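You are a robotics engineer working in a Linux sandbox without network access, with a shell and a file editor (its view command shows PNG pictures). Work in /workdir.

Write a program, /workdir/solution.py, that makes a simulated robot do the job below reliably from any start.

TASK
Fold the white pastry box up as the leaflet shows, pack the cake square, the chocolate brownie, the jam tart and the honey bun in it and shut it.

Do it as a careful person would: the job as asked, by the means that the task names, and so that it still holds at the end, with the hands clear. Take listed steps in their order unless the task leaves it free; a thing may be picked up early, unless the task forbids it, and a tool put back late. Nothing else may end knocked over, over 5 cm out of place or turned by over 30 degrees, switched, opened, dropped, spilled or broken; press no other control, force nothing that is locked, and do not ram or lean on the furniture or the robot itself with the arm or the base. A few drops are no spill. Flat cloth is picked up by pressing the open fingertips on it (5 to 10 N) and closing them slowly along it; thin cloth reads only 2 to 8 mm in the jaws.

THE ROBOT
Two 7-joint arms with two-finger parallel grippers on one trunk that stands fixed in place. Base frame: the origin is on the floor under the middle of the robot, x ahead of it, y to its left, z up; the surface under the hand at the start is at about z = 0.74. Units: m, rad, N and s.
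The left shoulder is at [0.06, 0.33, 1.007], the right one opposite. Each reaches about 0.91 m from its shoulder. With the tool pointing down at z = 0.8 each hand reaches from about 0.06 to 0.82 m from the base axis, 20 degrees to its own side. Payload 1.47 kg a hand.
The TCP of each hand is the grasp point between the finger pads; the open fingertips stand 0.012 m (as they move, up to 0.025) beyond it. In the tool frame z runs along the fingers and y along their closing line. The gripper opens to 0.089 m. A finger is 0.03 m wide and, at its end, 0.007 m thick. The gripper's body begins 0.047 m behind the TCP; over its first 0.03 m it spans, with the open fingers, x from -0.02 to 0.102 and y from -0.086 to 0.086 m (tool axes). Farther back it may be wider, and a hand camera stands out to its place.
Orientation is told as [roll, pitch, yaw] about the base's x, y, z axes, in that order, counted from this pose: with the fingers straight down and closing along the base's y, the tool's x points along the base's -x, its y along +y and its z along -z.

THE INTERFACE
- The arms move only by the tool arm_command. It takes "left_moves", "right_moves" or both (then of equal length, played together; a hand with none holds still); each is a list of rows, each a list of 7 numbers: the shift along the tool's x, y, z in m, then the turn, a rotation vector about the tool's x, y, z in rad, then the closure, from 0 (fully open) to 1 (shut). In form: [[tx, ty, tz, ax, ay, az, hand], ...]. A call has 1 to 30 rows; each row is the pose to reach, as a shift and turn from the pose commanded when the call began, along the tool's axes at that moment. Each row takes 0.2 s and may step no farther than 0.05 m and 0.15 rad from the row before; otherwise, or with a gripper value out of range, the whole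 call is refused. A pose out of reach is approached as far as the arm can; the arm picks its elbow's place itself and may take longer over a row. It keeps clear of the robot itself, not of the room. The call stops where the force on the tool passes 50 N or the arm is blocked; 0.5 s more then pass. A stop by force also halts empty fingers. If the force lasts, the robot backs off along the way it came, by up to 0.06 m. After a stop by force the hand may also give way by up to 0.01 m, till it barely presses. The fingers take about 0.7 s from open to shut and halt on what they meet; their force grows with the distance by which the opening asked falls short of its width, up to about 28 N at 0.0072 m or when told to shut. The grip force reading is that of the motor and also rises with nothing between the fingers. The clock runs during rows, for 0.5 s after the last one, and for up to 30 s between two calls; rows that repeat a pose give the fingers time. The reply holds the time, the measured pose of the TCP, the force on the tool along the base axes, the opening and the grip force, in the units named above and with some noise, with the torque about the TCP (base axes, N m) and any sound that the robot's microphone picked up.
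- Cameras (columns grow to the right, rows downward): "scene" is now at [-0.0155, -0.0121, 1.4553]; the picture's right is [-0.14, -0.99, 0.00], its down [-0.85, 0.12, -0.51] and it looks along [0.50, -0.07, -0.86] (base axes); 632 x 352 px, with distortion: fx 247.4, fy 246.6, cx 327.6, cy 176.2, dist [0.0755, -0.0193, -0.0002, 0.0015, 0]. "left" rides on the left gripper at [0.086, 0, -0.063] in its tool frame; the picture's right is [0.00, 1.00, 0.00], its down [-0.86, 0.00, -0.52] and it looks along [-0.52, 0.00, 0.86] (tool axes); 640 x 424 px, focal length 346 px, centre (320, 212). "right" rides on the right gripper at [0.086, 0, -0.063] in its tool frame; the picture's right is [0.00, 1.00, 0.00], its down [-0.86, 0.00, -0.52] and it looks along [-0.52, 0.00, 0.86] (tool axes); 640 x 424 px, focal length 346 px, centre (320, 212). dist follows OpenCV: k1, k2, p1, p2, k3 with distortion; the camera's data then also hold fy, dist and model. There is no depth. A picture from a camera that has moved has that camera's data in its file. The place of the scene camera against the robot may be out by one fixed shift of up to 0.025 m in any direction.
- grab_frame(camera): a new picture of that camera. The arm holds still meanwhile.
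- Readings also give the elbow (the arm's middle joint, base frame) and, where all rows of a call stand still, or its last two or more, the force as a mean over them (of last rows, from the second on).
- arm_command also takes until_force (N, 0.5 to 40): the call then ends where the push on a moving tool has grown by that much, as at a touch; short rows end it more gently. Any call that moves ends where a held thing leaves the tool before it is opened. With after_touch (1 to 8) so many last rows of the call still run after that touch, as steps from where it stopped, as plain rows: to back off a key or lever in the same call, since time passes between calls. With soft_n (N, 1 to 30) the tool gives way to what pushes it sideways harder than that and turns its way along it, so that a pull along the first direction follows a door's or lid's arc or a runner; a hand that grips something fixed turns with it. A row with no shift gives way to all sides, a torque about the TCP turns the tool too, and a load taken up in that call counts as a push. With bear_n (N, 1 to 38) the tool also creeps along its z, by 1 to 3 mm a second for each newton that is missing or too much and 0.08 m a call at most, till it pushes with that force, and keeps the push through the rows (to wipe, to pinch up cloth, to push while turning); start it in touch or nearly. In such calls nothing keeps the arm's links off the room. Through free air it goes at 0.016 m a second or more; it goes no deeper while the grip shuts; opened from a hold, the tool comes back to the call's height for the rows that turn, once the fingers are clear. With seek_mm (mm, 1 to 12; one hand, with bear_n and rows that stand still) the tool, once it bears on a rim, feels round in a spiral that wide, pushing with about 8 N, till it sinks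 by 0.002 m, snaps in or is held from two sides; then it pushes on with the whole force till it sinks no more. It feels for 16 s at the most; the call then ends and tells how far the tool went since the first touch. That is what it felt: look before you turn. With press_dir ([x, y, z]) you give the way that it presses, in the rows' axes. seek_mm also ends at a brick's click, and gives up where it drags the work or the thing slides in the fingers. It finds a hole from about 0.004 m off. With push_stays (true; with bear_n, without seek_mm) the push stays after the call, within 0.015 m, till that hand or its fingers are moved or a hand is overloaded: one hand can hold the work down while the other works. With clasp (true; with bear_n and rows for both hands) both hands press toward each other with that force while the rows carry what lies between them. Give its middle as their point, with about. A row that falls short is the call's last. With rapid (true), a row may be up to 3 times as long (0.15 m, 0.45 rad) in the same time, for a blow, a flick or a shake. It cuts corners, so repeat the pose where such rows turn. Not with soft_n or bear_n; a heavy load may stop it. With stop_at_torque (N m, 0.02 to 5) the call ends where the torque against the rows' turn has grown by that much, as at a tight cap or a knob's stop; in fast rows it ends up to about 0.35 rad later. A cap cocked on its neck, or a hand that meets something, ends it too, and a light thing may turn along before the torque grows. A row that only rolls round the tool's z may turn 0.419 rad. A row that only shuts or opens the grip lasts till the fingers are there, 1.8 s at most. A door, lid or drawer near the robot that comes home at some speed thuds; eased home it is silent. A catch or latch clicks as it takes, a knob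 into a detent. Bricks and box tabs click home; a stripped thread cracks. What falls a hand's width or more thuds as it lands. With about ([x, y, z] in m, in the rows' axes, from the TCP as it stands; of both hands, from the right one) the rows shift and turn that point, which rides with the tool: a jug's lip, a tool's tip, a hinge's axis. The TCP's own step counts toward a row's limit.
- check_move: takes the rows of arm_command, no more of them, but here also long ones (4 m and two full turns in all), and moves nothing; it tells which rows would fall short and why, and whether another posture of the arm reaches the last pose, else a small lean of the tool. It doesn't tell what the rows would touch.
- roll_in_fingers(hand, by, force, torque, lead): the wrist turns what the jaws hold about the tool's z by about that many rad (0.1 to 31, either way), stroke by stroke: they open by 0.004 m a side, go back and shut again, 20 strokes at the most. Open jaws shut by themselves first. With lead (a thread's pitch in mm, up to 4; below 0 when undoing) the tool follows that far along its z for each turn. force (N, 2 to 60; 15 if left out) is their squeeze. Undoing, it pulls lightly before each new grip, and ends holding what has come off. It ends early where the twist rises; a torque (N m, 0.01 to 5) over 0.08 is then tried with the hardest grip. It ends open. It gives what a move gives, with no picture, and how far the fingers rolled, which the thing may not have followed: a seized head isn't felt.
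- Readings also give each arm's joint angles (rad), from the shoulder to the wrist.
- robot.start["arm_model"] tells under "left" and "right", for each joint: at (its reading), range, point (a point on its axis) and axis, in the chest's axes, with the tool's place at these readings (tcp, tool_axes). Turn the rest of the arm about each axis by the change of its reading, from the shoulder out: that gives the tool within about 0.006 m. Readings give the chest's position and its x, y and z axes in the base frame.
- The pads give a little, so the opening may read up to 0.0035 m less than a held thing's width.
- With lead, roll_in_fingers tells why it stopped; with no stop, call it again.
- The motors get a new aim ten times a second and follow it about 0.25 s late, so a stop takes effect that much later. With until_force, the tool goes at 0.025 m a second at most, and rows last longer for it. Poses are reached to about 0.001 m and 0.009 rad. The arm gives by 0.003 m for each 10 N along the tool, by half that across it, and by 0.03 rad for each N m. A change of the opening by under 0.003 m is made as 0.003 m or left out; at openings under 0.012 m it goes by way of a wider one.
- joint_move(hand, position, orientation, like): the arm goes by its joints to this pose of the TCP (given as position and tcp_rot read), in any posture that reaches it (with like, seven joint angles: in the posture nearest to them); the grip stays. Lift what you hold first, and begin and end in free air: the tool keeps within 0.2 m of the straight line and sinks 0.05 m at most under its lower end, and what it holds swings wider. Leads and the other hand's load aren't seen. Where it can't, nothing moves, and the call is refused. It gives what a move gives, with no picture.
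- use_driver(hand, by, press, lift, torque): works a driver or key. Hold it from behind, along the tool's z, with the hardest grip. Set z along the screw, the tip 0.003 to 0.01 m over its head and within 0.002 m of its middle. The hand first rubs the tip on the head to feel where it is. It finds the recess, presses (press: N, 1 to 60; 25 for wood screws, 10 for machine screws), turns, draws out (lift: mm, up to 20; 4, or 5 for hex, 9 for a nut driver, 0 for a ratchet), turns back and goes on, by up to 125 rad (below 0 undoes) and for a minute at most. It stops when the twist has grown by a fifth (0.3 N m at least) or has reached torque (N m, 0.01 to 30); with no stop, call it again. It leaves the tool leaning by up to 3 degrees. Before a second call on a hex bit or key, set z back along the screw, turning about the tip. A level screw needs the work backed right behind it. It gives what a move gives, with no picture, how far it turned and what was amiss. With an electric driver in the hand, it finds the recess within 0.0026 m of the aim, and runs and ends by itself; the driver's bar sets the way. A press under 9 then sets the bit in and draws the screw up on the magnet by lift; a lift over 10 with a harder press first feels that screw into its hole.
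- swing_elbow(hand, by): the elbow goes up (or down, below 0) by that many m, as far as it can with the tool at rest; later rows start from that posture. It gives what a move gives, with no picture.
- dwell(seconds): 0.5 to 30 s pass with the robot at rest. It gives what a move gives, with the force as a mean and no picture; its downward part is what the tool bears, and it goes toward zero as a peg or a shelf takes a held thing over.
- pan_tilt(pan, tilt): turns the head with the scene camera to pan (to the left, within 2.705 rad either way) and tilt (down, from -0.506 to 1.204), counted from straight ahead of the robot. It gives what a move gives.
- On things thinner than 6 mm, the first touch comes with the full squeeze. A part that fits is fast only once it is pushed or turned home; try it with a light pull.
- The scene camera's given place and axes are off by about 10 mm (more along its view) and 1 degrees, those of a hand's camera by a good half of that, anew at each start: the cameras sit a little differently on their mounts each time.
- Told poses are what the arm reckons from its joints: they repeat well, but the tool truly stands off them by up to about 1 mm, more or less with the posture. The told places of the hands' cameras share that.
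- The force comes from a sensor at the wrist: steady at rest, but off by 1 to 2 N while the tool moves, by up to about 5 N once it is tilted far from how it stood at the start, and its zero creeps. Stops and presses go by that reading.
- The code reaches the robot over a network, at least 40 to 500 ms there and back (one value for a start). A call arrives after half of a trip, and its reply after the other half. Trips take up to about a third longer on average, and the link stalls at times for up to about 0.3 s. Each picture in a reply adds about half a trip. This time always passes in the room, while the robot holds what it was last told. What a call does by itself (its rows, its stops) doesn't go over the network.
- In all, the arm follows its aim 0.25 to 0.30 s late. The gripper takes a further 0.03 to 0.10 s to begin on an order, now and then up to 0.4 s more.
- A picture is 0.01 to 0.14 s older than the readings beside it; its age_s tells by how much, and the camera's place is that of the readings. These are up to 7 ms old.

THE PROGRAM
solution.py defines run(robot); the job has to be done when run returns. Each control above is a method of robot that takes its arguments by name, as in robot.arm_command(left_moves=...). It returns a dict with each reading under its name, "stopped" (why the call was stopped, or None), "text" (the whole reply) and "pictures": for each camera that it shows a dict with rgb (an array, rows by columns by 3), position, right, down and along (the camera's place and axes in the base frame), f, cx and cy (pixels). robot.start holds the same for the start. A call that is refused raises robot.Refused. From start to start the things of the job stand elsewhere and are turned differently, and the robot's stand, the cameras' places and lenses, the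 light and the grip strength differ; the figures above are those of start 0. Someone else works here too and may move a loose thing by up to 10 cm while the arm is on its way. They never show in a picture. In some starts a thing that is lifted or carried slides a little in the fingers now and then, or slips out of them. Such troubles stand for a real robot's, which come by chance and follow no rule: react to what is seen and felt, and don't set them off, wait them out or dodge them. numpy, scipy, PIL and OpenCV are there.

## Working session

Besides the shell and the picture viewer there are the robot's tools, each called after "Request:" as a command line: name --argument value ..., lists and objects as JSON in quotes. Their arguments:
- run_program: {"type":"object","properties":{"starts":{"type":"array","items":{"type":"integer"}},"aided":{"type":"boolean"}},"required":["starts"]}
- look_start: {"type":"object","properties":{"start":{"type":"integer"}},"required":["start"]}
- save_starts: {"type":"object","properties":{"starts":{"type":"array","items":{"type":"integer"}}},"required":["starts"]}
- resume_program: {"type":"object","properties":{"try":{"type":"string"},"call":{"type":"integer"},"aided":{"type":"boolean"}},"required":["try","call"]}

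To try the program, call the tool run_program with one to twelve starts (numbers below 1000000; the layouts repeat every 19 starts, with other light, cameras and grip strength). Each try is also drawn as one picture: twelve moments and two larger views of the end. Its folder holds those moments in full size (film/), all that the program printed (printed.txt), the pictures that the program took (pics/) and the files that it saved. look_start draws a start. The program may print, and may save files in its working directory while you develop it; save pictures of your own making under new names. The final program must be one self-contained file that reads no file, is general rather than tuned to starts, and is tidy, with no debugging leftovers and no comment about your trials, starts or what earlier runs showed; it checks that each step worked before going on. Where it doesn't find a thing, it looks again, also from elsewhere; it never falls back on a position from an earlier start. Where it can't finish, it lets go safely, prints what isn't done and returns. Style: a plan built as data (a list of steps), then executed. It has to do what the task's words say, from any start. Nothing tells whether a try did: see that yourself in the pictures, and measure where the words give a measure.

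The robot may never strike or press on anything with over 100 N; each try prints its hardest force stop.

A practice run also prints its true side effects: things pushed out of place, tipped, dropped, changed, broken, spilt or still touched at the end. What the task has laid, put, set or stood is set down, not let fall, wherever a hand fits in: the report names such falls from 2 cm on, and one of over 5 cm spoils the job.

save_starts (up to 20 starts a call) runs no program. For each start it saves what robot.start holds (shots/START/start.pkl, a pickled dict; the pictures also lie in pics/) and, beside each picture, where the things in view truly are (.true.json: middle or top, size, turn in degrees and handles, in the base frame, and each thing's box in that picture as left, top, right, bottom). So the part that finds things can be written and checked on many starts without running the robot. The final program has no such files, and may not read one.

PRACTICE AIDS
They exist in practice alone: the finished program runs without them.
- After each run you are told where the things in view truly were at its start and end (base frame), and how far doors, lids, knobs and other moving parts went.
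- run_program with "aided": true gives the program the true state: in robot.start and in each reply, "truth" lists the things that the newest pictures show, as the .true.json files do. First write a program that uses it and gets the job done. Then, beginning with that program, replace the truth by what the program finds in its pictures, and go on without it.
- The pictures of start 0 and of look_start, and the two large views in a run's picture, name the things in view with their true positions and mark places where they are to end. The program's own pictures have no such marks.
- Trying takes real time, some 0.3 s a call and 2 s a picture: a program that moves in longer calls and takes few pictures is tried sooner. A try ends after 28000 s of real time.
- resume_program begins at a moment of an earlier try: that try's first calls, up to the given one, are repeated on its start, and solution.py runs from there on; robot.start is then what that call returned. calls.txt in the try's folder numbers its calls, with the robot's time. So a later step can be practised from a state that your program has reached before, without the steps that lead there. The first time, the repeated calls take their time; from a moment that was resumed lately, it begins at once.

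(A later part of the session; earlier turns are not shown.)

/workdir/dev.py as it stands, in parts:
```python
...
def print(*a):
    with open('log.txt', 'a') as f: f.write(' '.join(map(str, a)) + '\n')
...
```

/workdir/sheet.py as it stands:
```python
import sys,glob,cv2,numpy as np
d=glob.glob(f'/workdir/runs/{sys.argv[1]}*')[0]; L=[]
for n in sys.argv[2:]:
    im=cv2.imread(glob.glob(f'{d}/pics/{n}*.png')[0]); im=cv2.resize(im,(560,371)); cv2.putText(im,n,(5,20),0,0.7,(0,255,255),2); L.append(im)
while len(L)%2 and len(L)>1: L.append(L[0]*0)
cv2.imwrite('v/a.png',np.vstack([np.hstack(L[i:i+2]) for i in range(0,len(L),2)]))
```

```bash
cd /workdir && python sheet.py 085_start131 258 264 266 270 272 274
```

```text
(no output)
```

View /workdir/v/a.png

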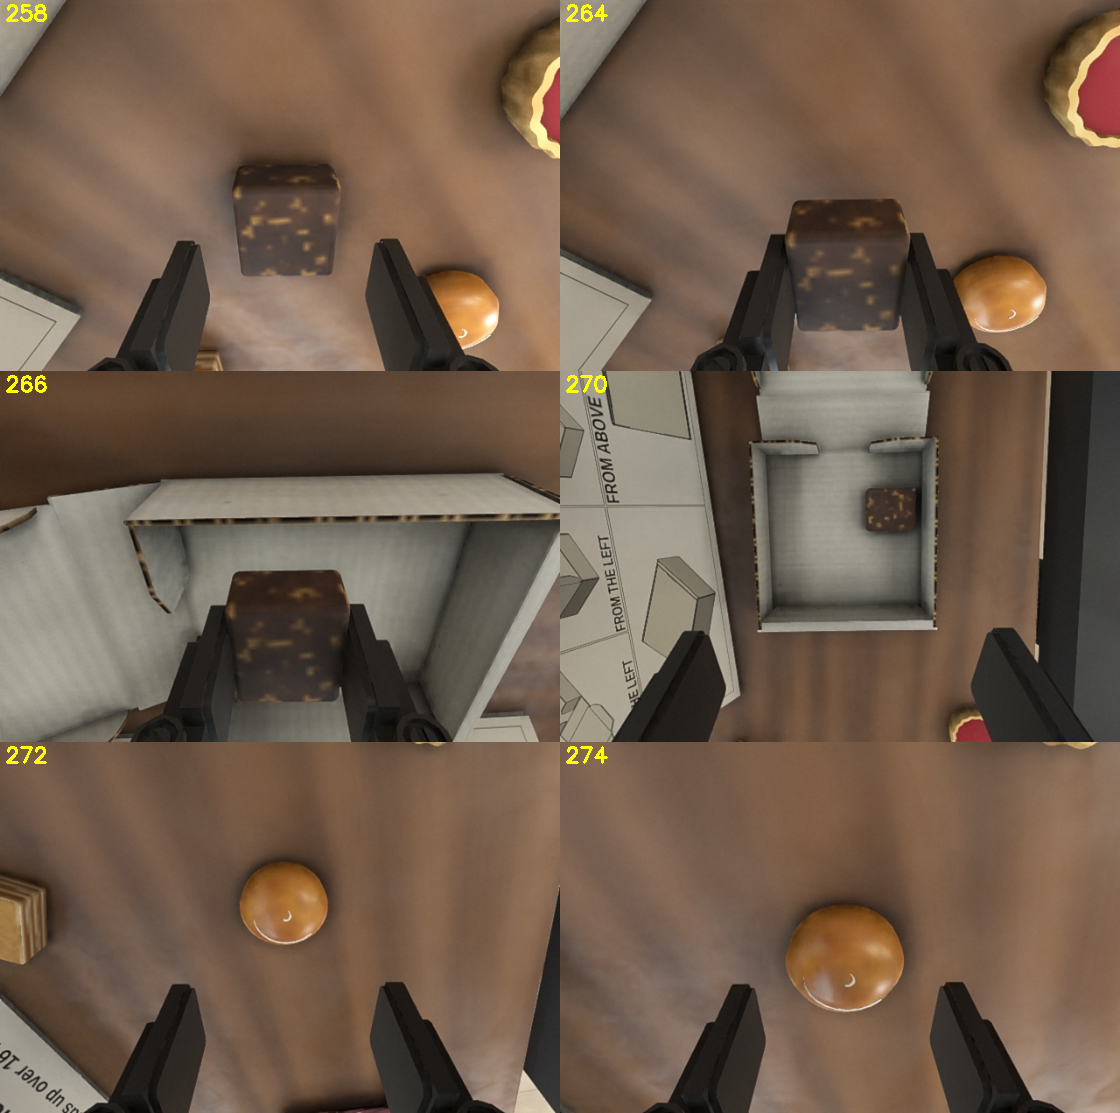

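```bash
cd /workdir && python sheet.py 085_start131 279 281 284 287 289 291; for n in 279 281 284 287; do cat runs/085_start131/pics/${n}_left.json | cut -c1-400; echo; done; ls runs/085_start131; cat src/dev.py src/dev2.py src/x_exp.py; cat peek.py
```

```text
{"position": [0.3462, 0.0614, 0.8657], "right": [-0.9659, 0.2587, 0.0025], "down": [0.223, 0.8273, 0.5156], "along": [0.1314, 0.4986, -0.8569], "f": 346.5, "cx": 320.0, "cy": 212.0, "age_s": 0.038}

{"position": [0.3928, -0.2057, 0.8976], "right": [-1.0, 0.0092, 0.0041], "down": [0.01, 0.8558, 0.5171], "along": [0.0012, 0.5171, -0.8558], "f": 346.5, "cx": 320.0, "cy": 212.0, "age_s": 0.032}

{"position": [0.346, 0.0607, 0.9138], "right": [-0.9665, 0.2567, -0.0018], "down": [0.219, 0.8281, 0.5161], "along": [0.1339, 0.4984, -0.8565], "f": 346.5, "cx": 320.0, "cy": 212.0, "age_s": 0.045}

{"position": [0.376, 0.0937, 1.1379], "right": [-1.0, 0.0042, 0.0017], "down": [0.0043, 0.9939, 0.1101], "along": [-0.0012, 0.1101, -0.9939], "f": 346.5, "cx": 320.0, "cy": 212.0, "age_s": 0.026}

calls.txt
film
film.png
pics
printed.txt
solution.py

# ---- development overlay
import pickle, time
np.set_printoptions(precision=1, suppress=True, linewidth=200)
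TRUTH = {}
SHORT = {'left side':'far side','right side':'near side','left front ear':'far front ear','right front ear':'near front ear','left back ear':'far back ear','right back ear':'near back ear','front wall':'front wall','wall top':'wall top','inner wall':'inner wall','back wall':'back wall','lid':'lid','left lid wing':'far wing','right lid wing':'near wing','lid flap':'flap'}
def abbr(n): return ''.join(w[0] for w in n.split()) if ' ' in n else n
def log(*a):
    with open('log.txt', 'a') as f: f.write(' '.join(map(str, a)) + '\n')
def true_state(T=None):
    T = TRUTH if T is None else T
    s = {b: T[a]['now'] for a, b in SHORT.items() if a in T}
    if 'white pastry box' in T:
        b = T['white pastry box']; s.update(x=b['centre'][0]*1000, y=b['centre'][1]*1000, yaw=b['yaw'] % 360 - 180, tilt=b['tilt'])
    return s
def fmt(s): return ' '.join(f'{abbr(k)}={v:.0f}' for k, v in s.items() if isinstance(k, str) and (abs(v) > 2.5 or k in ('yaw',)))
def fresh(r): return {x['name'].replace('white pastry box ', ''): x for x in r.get('truth') or []}
class Spy:
    def __init__(s, r, n=0):
        s.r, s.n, s.start, s.tag, s.last = r, n, r.start, '', r.start
        TRUTH.update(fresh(r.start)); s.recent = {}
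    def __getattr__(s, k):
        f = getattr(s.r, k)
        if not callable(f) or k == 'Refused': return f
        def g(**a):
            s.n += 1; r = f(**a); TRUTH.update(fresh(r))
            if 'left_tcp_rot' in r: s.last = r
            if k != 'grab_frame': s.recent = {}
            else:
                s.recent.update(fresh(r))
                p = dict(r['pictures'][a['camera']]); p['rgb'] = cv2.imencode('.png', p['rgb'])[1]
                with open('views.pkl', 'ab') as o:
                    pickle.dump(dict(n=s.n, tag=s.tag, cam=a['camera'], pic=p, truth=fresh(r), all=dict(TRUTH), reply={k: v for k, v in s.last.items() if k not in ('pictures', 'truth')}), o)
            return r
        return g

# ---- development hooks
import sys, traceback, base64
SPY = None
def extra(r):
    skip = ('time', 'left_', 'right_', 'chest', 'head', 'left joints', 'right joints')
    return ' | '.join(l for l in r['text'].split('\n') if not l.startswith(skip))
_send = Arms.send
def send(A, batch, options):
    before = dict(TRUTH); done = _send(A, batch, options); f = sys._getframe(2)
    while f.f_code.co_name in ('travel', 'bear', 'ease_off', 'hold_down'): f = f.f_back
    B = JOB.box if 'x' in JOB.state else ROOM; t = true_state(fresh(A.reply)); o = true_state(before); s = ''
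    for h in (HANDS if globals().get('BOTH') else batch):
        q = A.pose(h); s += f" {h[0].upper()}{B.local(q.p + q.R[:, 2] * tip_reach(A.gap(h))).round().astype(int).tolist()}F{(B.R.T @ A.reply[h + '_contact_force']).round().astype(int).tolist()}g{A.gap(h):.0f}/{A.grip(h):.{int(A.grip(h) < 5 and A.grip(h) > 0.3)}f}".replace(', ', ',')
    ch = ' '.join(f'{abbr(k)}={v:.0f}' for k, v in t.items() if k not in ('x', 'y', 'yaw') and abs(v - o.get(k, 0)) > 1.5)
    d = f" d{B.local(np.array([t['x'], t['y'], 0]))[:2].round().astype(int).tolist()}{t['yaw'] - B.yaw:+.0f}".replace(', ', ',') if 'x' in t else ''
    log(f'   {SPY.n} {f.f_code.co_name[:12]}:{f.f_lineno - f.f_code.co_firstlineno}{s} {ch}{d} {extra(A.reply)[:200]}')
    return done
Arms.send = send
_measure = Job.measure
def measure(job, folds=()):
    try: _measure(job, folds)
    finally:
        t = true_state(SPY.recent); SPY.recent = {}
        err = {k: job.state[k] - v for k, v in t.items() if k in job.state}
        log('  seen', fmt(job.state), '| true', fmt(t), '| err', ' '.join(f'{abbr(k)}={v:.1f}' for k, v in err.items() if abs(v) > (1.5 if k in ('x', 'y') else 0.9 if k == 'yaw' else 3)))
        if CHEAT and t:
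            bad = {k: t[k] for k, v in err.items() if abs(v) > (3.5 if k in ('x', 'y') else 2 if k == 'yaw' else 5)}
            if bad: log('  CHEAT', list(bad)); job.state.update(bad)
Job.measure = measure
_failed = Failed.__init__
def failed(e, *a):
    _failed(e, *a); log('  !!', *a)
Failed.__init__ = failed
_held = held_offset
def held_offset(job, p):
    SPY.tag = 'held' + p.name; o = _held(job, p); t = SPY.recent.get(p.name)
    log('  held', o[:2], 'true', t and (np.array(t['centre']) * 1000 - TABLE - job.arms.pose('left').tip), 'F', job.arms.grip('left')); return o
_look = look_into_tray
def look_into_tray(job):
    SPY.tag = 'tray'; r = _look(job)
    log('  tray', {k[-4:]: (job.box.local(job.places[k].origin)[:2].round(), k in TRUTH and job.box.local(np.array(TRUTH[k]['centre']) * 1000)[:2].round()) for k in r}); return r
_carry_out = carry_out
def carry_out(job, step):
    i = PLAN.index(step)
    if not FROM <= i <= TO: return
    SPY.tag = f'{i}'; log(f'== {i} {step.name} after call {SPY.n} t={SPY.last["time"]}')
    with open('jobs.pkl', 'ab') as o: pickle.dump((SPY.n, i, dict(state=job.state, back=job.leaflet and (job.leaflet.x, job.leaflet.y, job.leaflet.yaw), edge=job.edge and (job.edge.x, job.edge.y, job.edge.yaw), places={k: (v.x, v.y, v.yaw) for k, v in job.places.items()}, aim={h: (a.p, a.R, a.gap) for h, a in job.arms.aim.items()})), o)
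    try: _carry_out(job, step)
    except Exception as e:
        log('FAILED', repr(e), '' if isinstance(e, Failed) else traceback.format_exc()); raise Failed('dev') from None
    if i == 0: log('  edge', job.edge.x, job.edge.yaw, 'leaflet', job.leaflet.origin, job.leaflet.yaw, fmt(job.state), '| true', fmt(true_state()))
    if i == 1: log('  places', {k[:4]: ((v.origin - np.array(TRUTH[k]['centre']) * 1000)[:2].round() if k in TRUTH else v.origin.round()) for k, v in job.places.items()})
_init = Job.__init__
def init(job, robot):
    global JOB, SPY
    SPY = Spy(robot, AT); _init(job, SPY); JOB = job
    if SAVED:
        d = pickle.loads(base64.b64decode(SAVED)); job.state, job.leaflet = d['state'], Frame(*d['back']); job.edge = Frame(*d['edge'])
        job.places = {k: Frame(*v) for k, v in d['places'].items()}; job.arms.aim = {h: Pose(*a) for h, a in d['aim'].items()}
Job.__init__ = init
_run = run
def run(robot):
    _run(robot); log('== end', SPY.n, fmt(true_state()))
_travel = Arms.travel
def travel(A, **goals):
    _travel(A, **goals)
    for h, g in goals.items():
        d = A.pose(h).p - g.p
        if np.linalg.norm(d) > 2: log('   offset', h, d)
Arms.travel = travel
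_unwind = Arms.unwind
def unwind(A, hand):
    q = np.array(A.reply[hand + '_joint angles']); n = SPY.n; _unwind(A, hand)
    if SPY.n > n: log('   unwind', hand, q.round(2).tolist(), '->', np.round(A.reply[hand + '_joint angles'], 2).tolist(), extra(A.reply)[:200])
Arms.unwind = unwind
BOTH = True
def run(robot):
    print(" | ".join(l for l in robot.start["text"].split("\n") if not l.startswith(("chest","head")))[:1500])
    robot.grab_frame(camera="scene")
```

View /workdir/v/a.png

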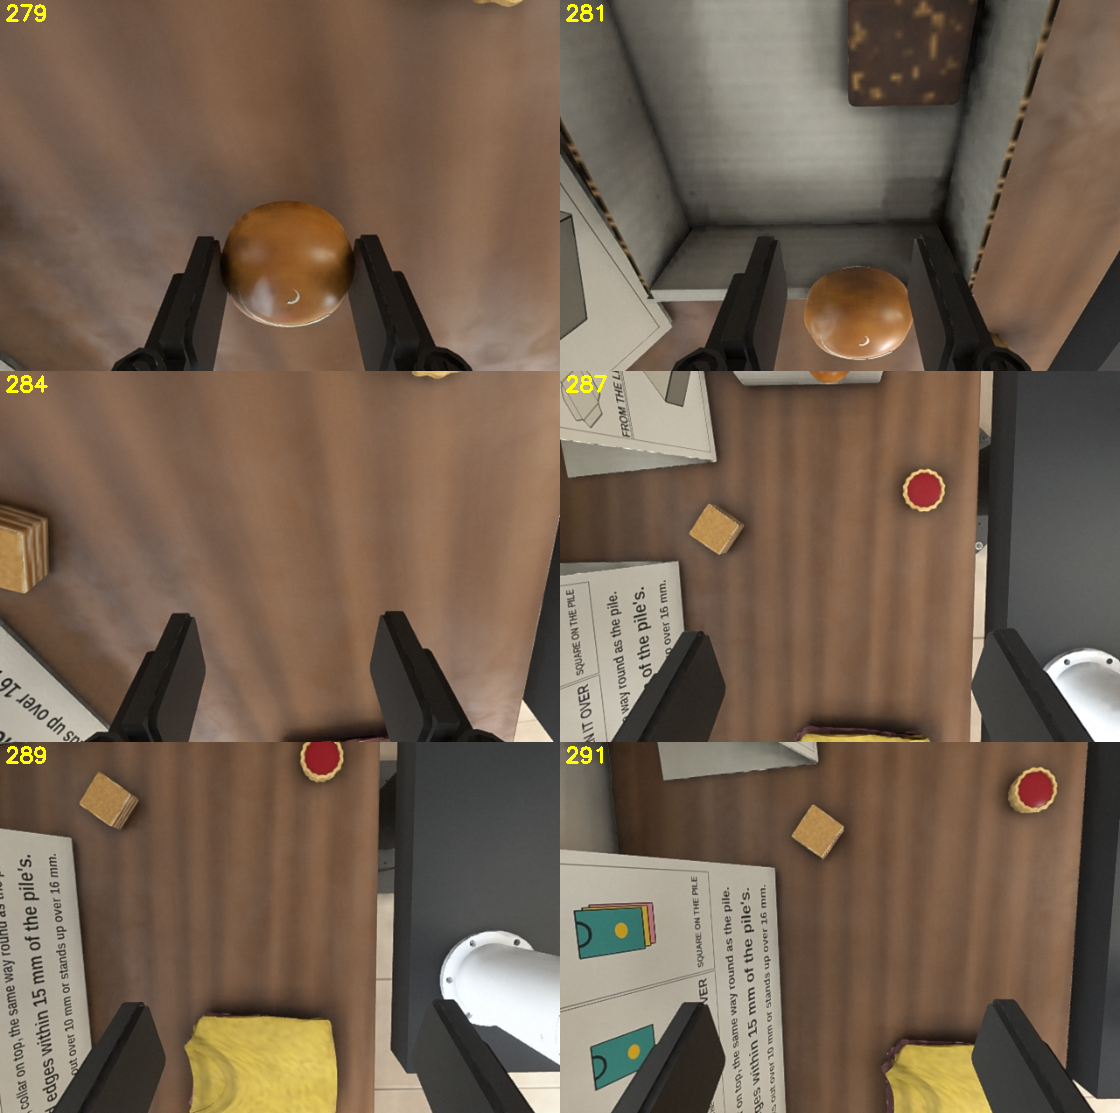

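```bash
cd /workdir && cat > slips.py <<'E'
import glob,json,os,numpy as np
for d in sorted(glob.glob('runs/076_*')+glob.glob('runs/082_*')+glob.glob('runs/085_*')):
    L=[l.split() for l in open(d+'/calls.txt') if l[0].isdigit()]
    k=[l[3] for l in L]
    singles=[i for i in range(1,len(k)-1) if k[i]=='grab_frame' and k[i-1]!='grab_frame' and k[i+1]!='grab_frame' and i>100]
    print(d.split('/')[-1],len(singles),''.join(str(min(9,b-a-1)) for a,b in zip(singles,singles[1:])))
E
python slips.py; cp peek.py solution.py
```

```text
076_start100 28 122131222513113131131311313
076_start101 22 141411213131131311313
076_start102 24 14131131311322131311413
076_start103 20 1413114131131311313
076_start104 23 1413113131131311211313
076_start105 23 1413112213131131311413
076_start106 20 1313113131131311313
076_start107 20 1413113131131311313
076_start108 20 1413114131131311313
076_start109 21 14131131311313113113
076_start110 20 1613113131131311413
076_start111 20 1313113131131311313
082_start112 20 1413113131131311313
082_start113 20 1313113131131311313
082_start114 20 1413113131141311313
082_start115 20 1313113131131311313
082_start116 26 1312213131131131131311313
082_start117 29 1313113122131311322131311313
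082_start118 20 1413113131131311413
082_start119 20 1313113131131311313
082_start120 20 1413113131131311314
082_start121 20 1413114131131311313
082_start122 0 
082_start123 20 1413113131131311313
085_start124 23 1413113131131311421313
085_start125 20 1313113131141311313
085_start126 20 1413114131131311313
085_start127 20 1513113131131311313
085_start128 20 1413113131131311313
085_start129 20 1313113131131311413
085_start130 20 1313113131131311313
085_start131 41 1412211413113122111111112111111112111111
085_start132 20 1313113131131311313
085_start133 20 1314113131131311313
085_start139 20 1413113131131311313
085_start141 23 1413113131121131311313
```

Request:
resume_program --try "085_start131" --call 237

```text
start 131: the program ran to its end; ended at 561 s after 1 calls; force stops 0; side effects: none; picture: runs/086_start131/film.png
truly, at the start (base frame, m): white pastry box middle [0.383, -0.165, 0.741], turned -176.0 degrees; cake square middle [0.535, 0.1, 0.752], turned 143.0 degrees; white pastry box inside top [0.383, -0.167, 0.743], turned -176.0 degrees; chocolate brownie middle [0.423, 0.258, 0.751], turned 101.0 degrees; jam tart middle [0.279, 0.058, 0.75], turned 169.0 degrees; honey bun middle [0.369, 0.143, 0.752], turned 29.0 degrees; white pastry box left side middle [0.489, -0.158, 0.741], turned to 0.0 degrees (shut 90.0, open 0.0); box leaflet middle [0.647, -0.187, 0.873], turned -85.0 degrees; white pastry box front wall middle [0.376, -0.054, 0.741], turned to -0.0 degrees (shut 90.0, open 0.0); white pastry box back wall middle [0.39, -0.276, 0.741], turned to -0.0 degrees (shut 90.0, open 0.0); white pastry box left front ear middle [0.482, -0.046, 0.741], turned to -0.0 degrees (shut 90.0, open 0.0); white pastry box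 left back ear middle [0.496, -0.269, 0.741], turned to 0.0 degrees (shut 90.0, open 0.0); white pastry box wall top middle [0.374, -0.026, 0.741], turned to -0.0 degrees (shut 90.0, open 0.0); white pastry box right side middle [0.277, -0.172, 0.741], turned to 0.0 degrees (shut 90.0, open 0.0); white pastry box inner wall middle [0.372, 0.001, 0.741], turned to 0.0 degrees (shut 90.0, open 0.0); white pastry box right front ear middle [0.27, -0.06, 0.741], turned to -0.0 degrees (shut 90.0, open 0.0)
truly, at the end (base frame, m): white pastry box middle [0.412, -0.162, 0.741], turned 180.0 degrees; cake square middle [0.535, 0.1, 0.752], turned 143.0 degrees; white pastry box inside top [0.412, -0.163, 0.743], turned 180.0 degrees; chocolate brownie middle [0.367, -0.184, 0.754], turned -1.0 degrees; jam tart middle [0.279, 0.058, 0.75], turned 169.0 degrees; honey bun middle [0.388, -0.076, 0.804], turned 42.0 degrees; white pastry box wall top middle [0.413, -0.078, 0.791], turned to 90.5 degrees (shut 90.0, open 0.0); white pastry box inner wall middle [0.413, -0.082, 0.766], turned to 88.7 degrees (shut 90.0, open 0.0); white pastry box front wall middle [0.413, -0.075, 0.766], turned to 89.4 degrees (shut 90.0, open 0.0); white pastry box right side middle [0.331, -0.161, 0.766], turned to 90.8 degrees (shut 90.0, open 0.0); white pastry box left front ear middle [0.465, -0.079, 0.766], turned to 89.6 degrees (shut 90.0, open 0.0); white pastry box left side middle [0.493, -0.162, 0.766], turned to 90.3 degrees (shut 90.0, open 0.0); white pastry box right back ear middle [0.358, -0.244, 0.766], turned to 90.7 degrees (shut 90.0, open 0.0); white pastry box left back ear middle [0.465, -0.245, 0.766], turned to 90.3 degrees (shut 90.0, open 0.0); white pastry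 box back wall middle [0.411, -0.271, 0.752], turned to 24.0 degrees (shut 90.0, open 0.0); white pastry box lid flap middle [0.41, -0.443, 0.846], turned to 64.5 degrees (shut 90.0, open 0.0)
truly, parts that move: white pastry box left side turns from 90 (shut) to 0 (open) degrees: 0 at the start, 0 to 141.7 on the way, 90.3 at the end; white pastry box front wall turns from 90 (shut) to 0 (open) degrees: -0 at the start, -0 to 94 on the way, 89.4 at the end; white pastry box back wall turns from 90 (shut) to 0 (open) degrees: -0 at the start, -0.7 to 91.1 on the way, 24 at the end; white pastry box left front ear turns from 90 (shut) to 0 (open) degrees: -0 at the start, -14.9 to 172 on the way, 89.6 at the end; white pastry box left back ear turns from 90 (shut) to 0 (open) degrees: 0 at the start, -14.9 to 172 on the way, 90.3 at the end; white pastry box wall top turns from 90 (shut) to 0 (open) degrees: -0 at the start, -0 to 98.2 on the way, 90.5 at the end; white pastry box right side turns from 90 (shut) to 0 (open) degrees: 0 at the start, 0 to 137.4 on the way, 90.8 at the end; white pastry box inner wall turns from 90 (shut) to 0 (open) degrees: 0 at the start, 0 to 110.3 on the way, 88.7 at the end
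time: 560.4 | left_position: [0.3937, -0.1188, 0.8351] | left_tcp_rot: [0.003, 0.0, 1.562] | left_contact_force: [-0.3, -0.8, 0.6] | left_moment: [0.1, -0.04, 0.02] | left_finger_gap: 0.0473 | left_gripper_force: 0.1 | left_joint angles: [0.483, 0.504, 0.506, 1.829, -0.304, 0.888, -0.449] | left_elbow: [0.2089, 0.2231, 1.2408] | right_position: [0.3883, -0.4723, 1.0216] | right_tcp_rot: [0.005, 0.436, -1.585] | right_contact_force: [-0.1, -0.5, 0.1] | right_moment: [0.1, -0.01, -0.02] | right_finger_gap: 0.0 | right_gripper_force: 23.0 | right_joint angles: [0.571, -0.503, -1.016, 2.143, -0.01, 1.429, -1.906] | right_elbow: [-0.0143, -0.4309, 1.277] | left joints allow a turn about the tool's z of: [2.967, -3.84] | stopped in row 8 (left hand): the held thing left the tool; the commanded pose is now the measured one
```

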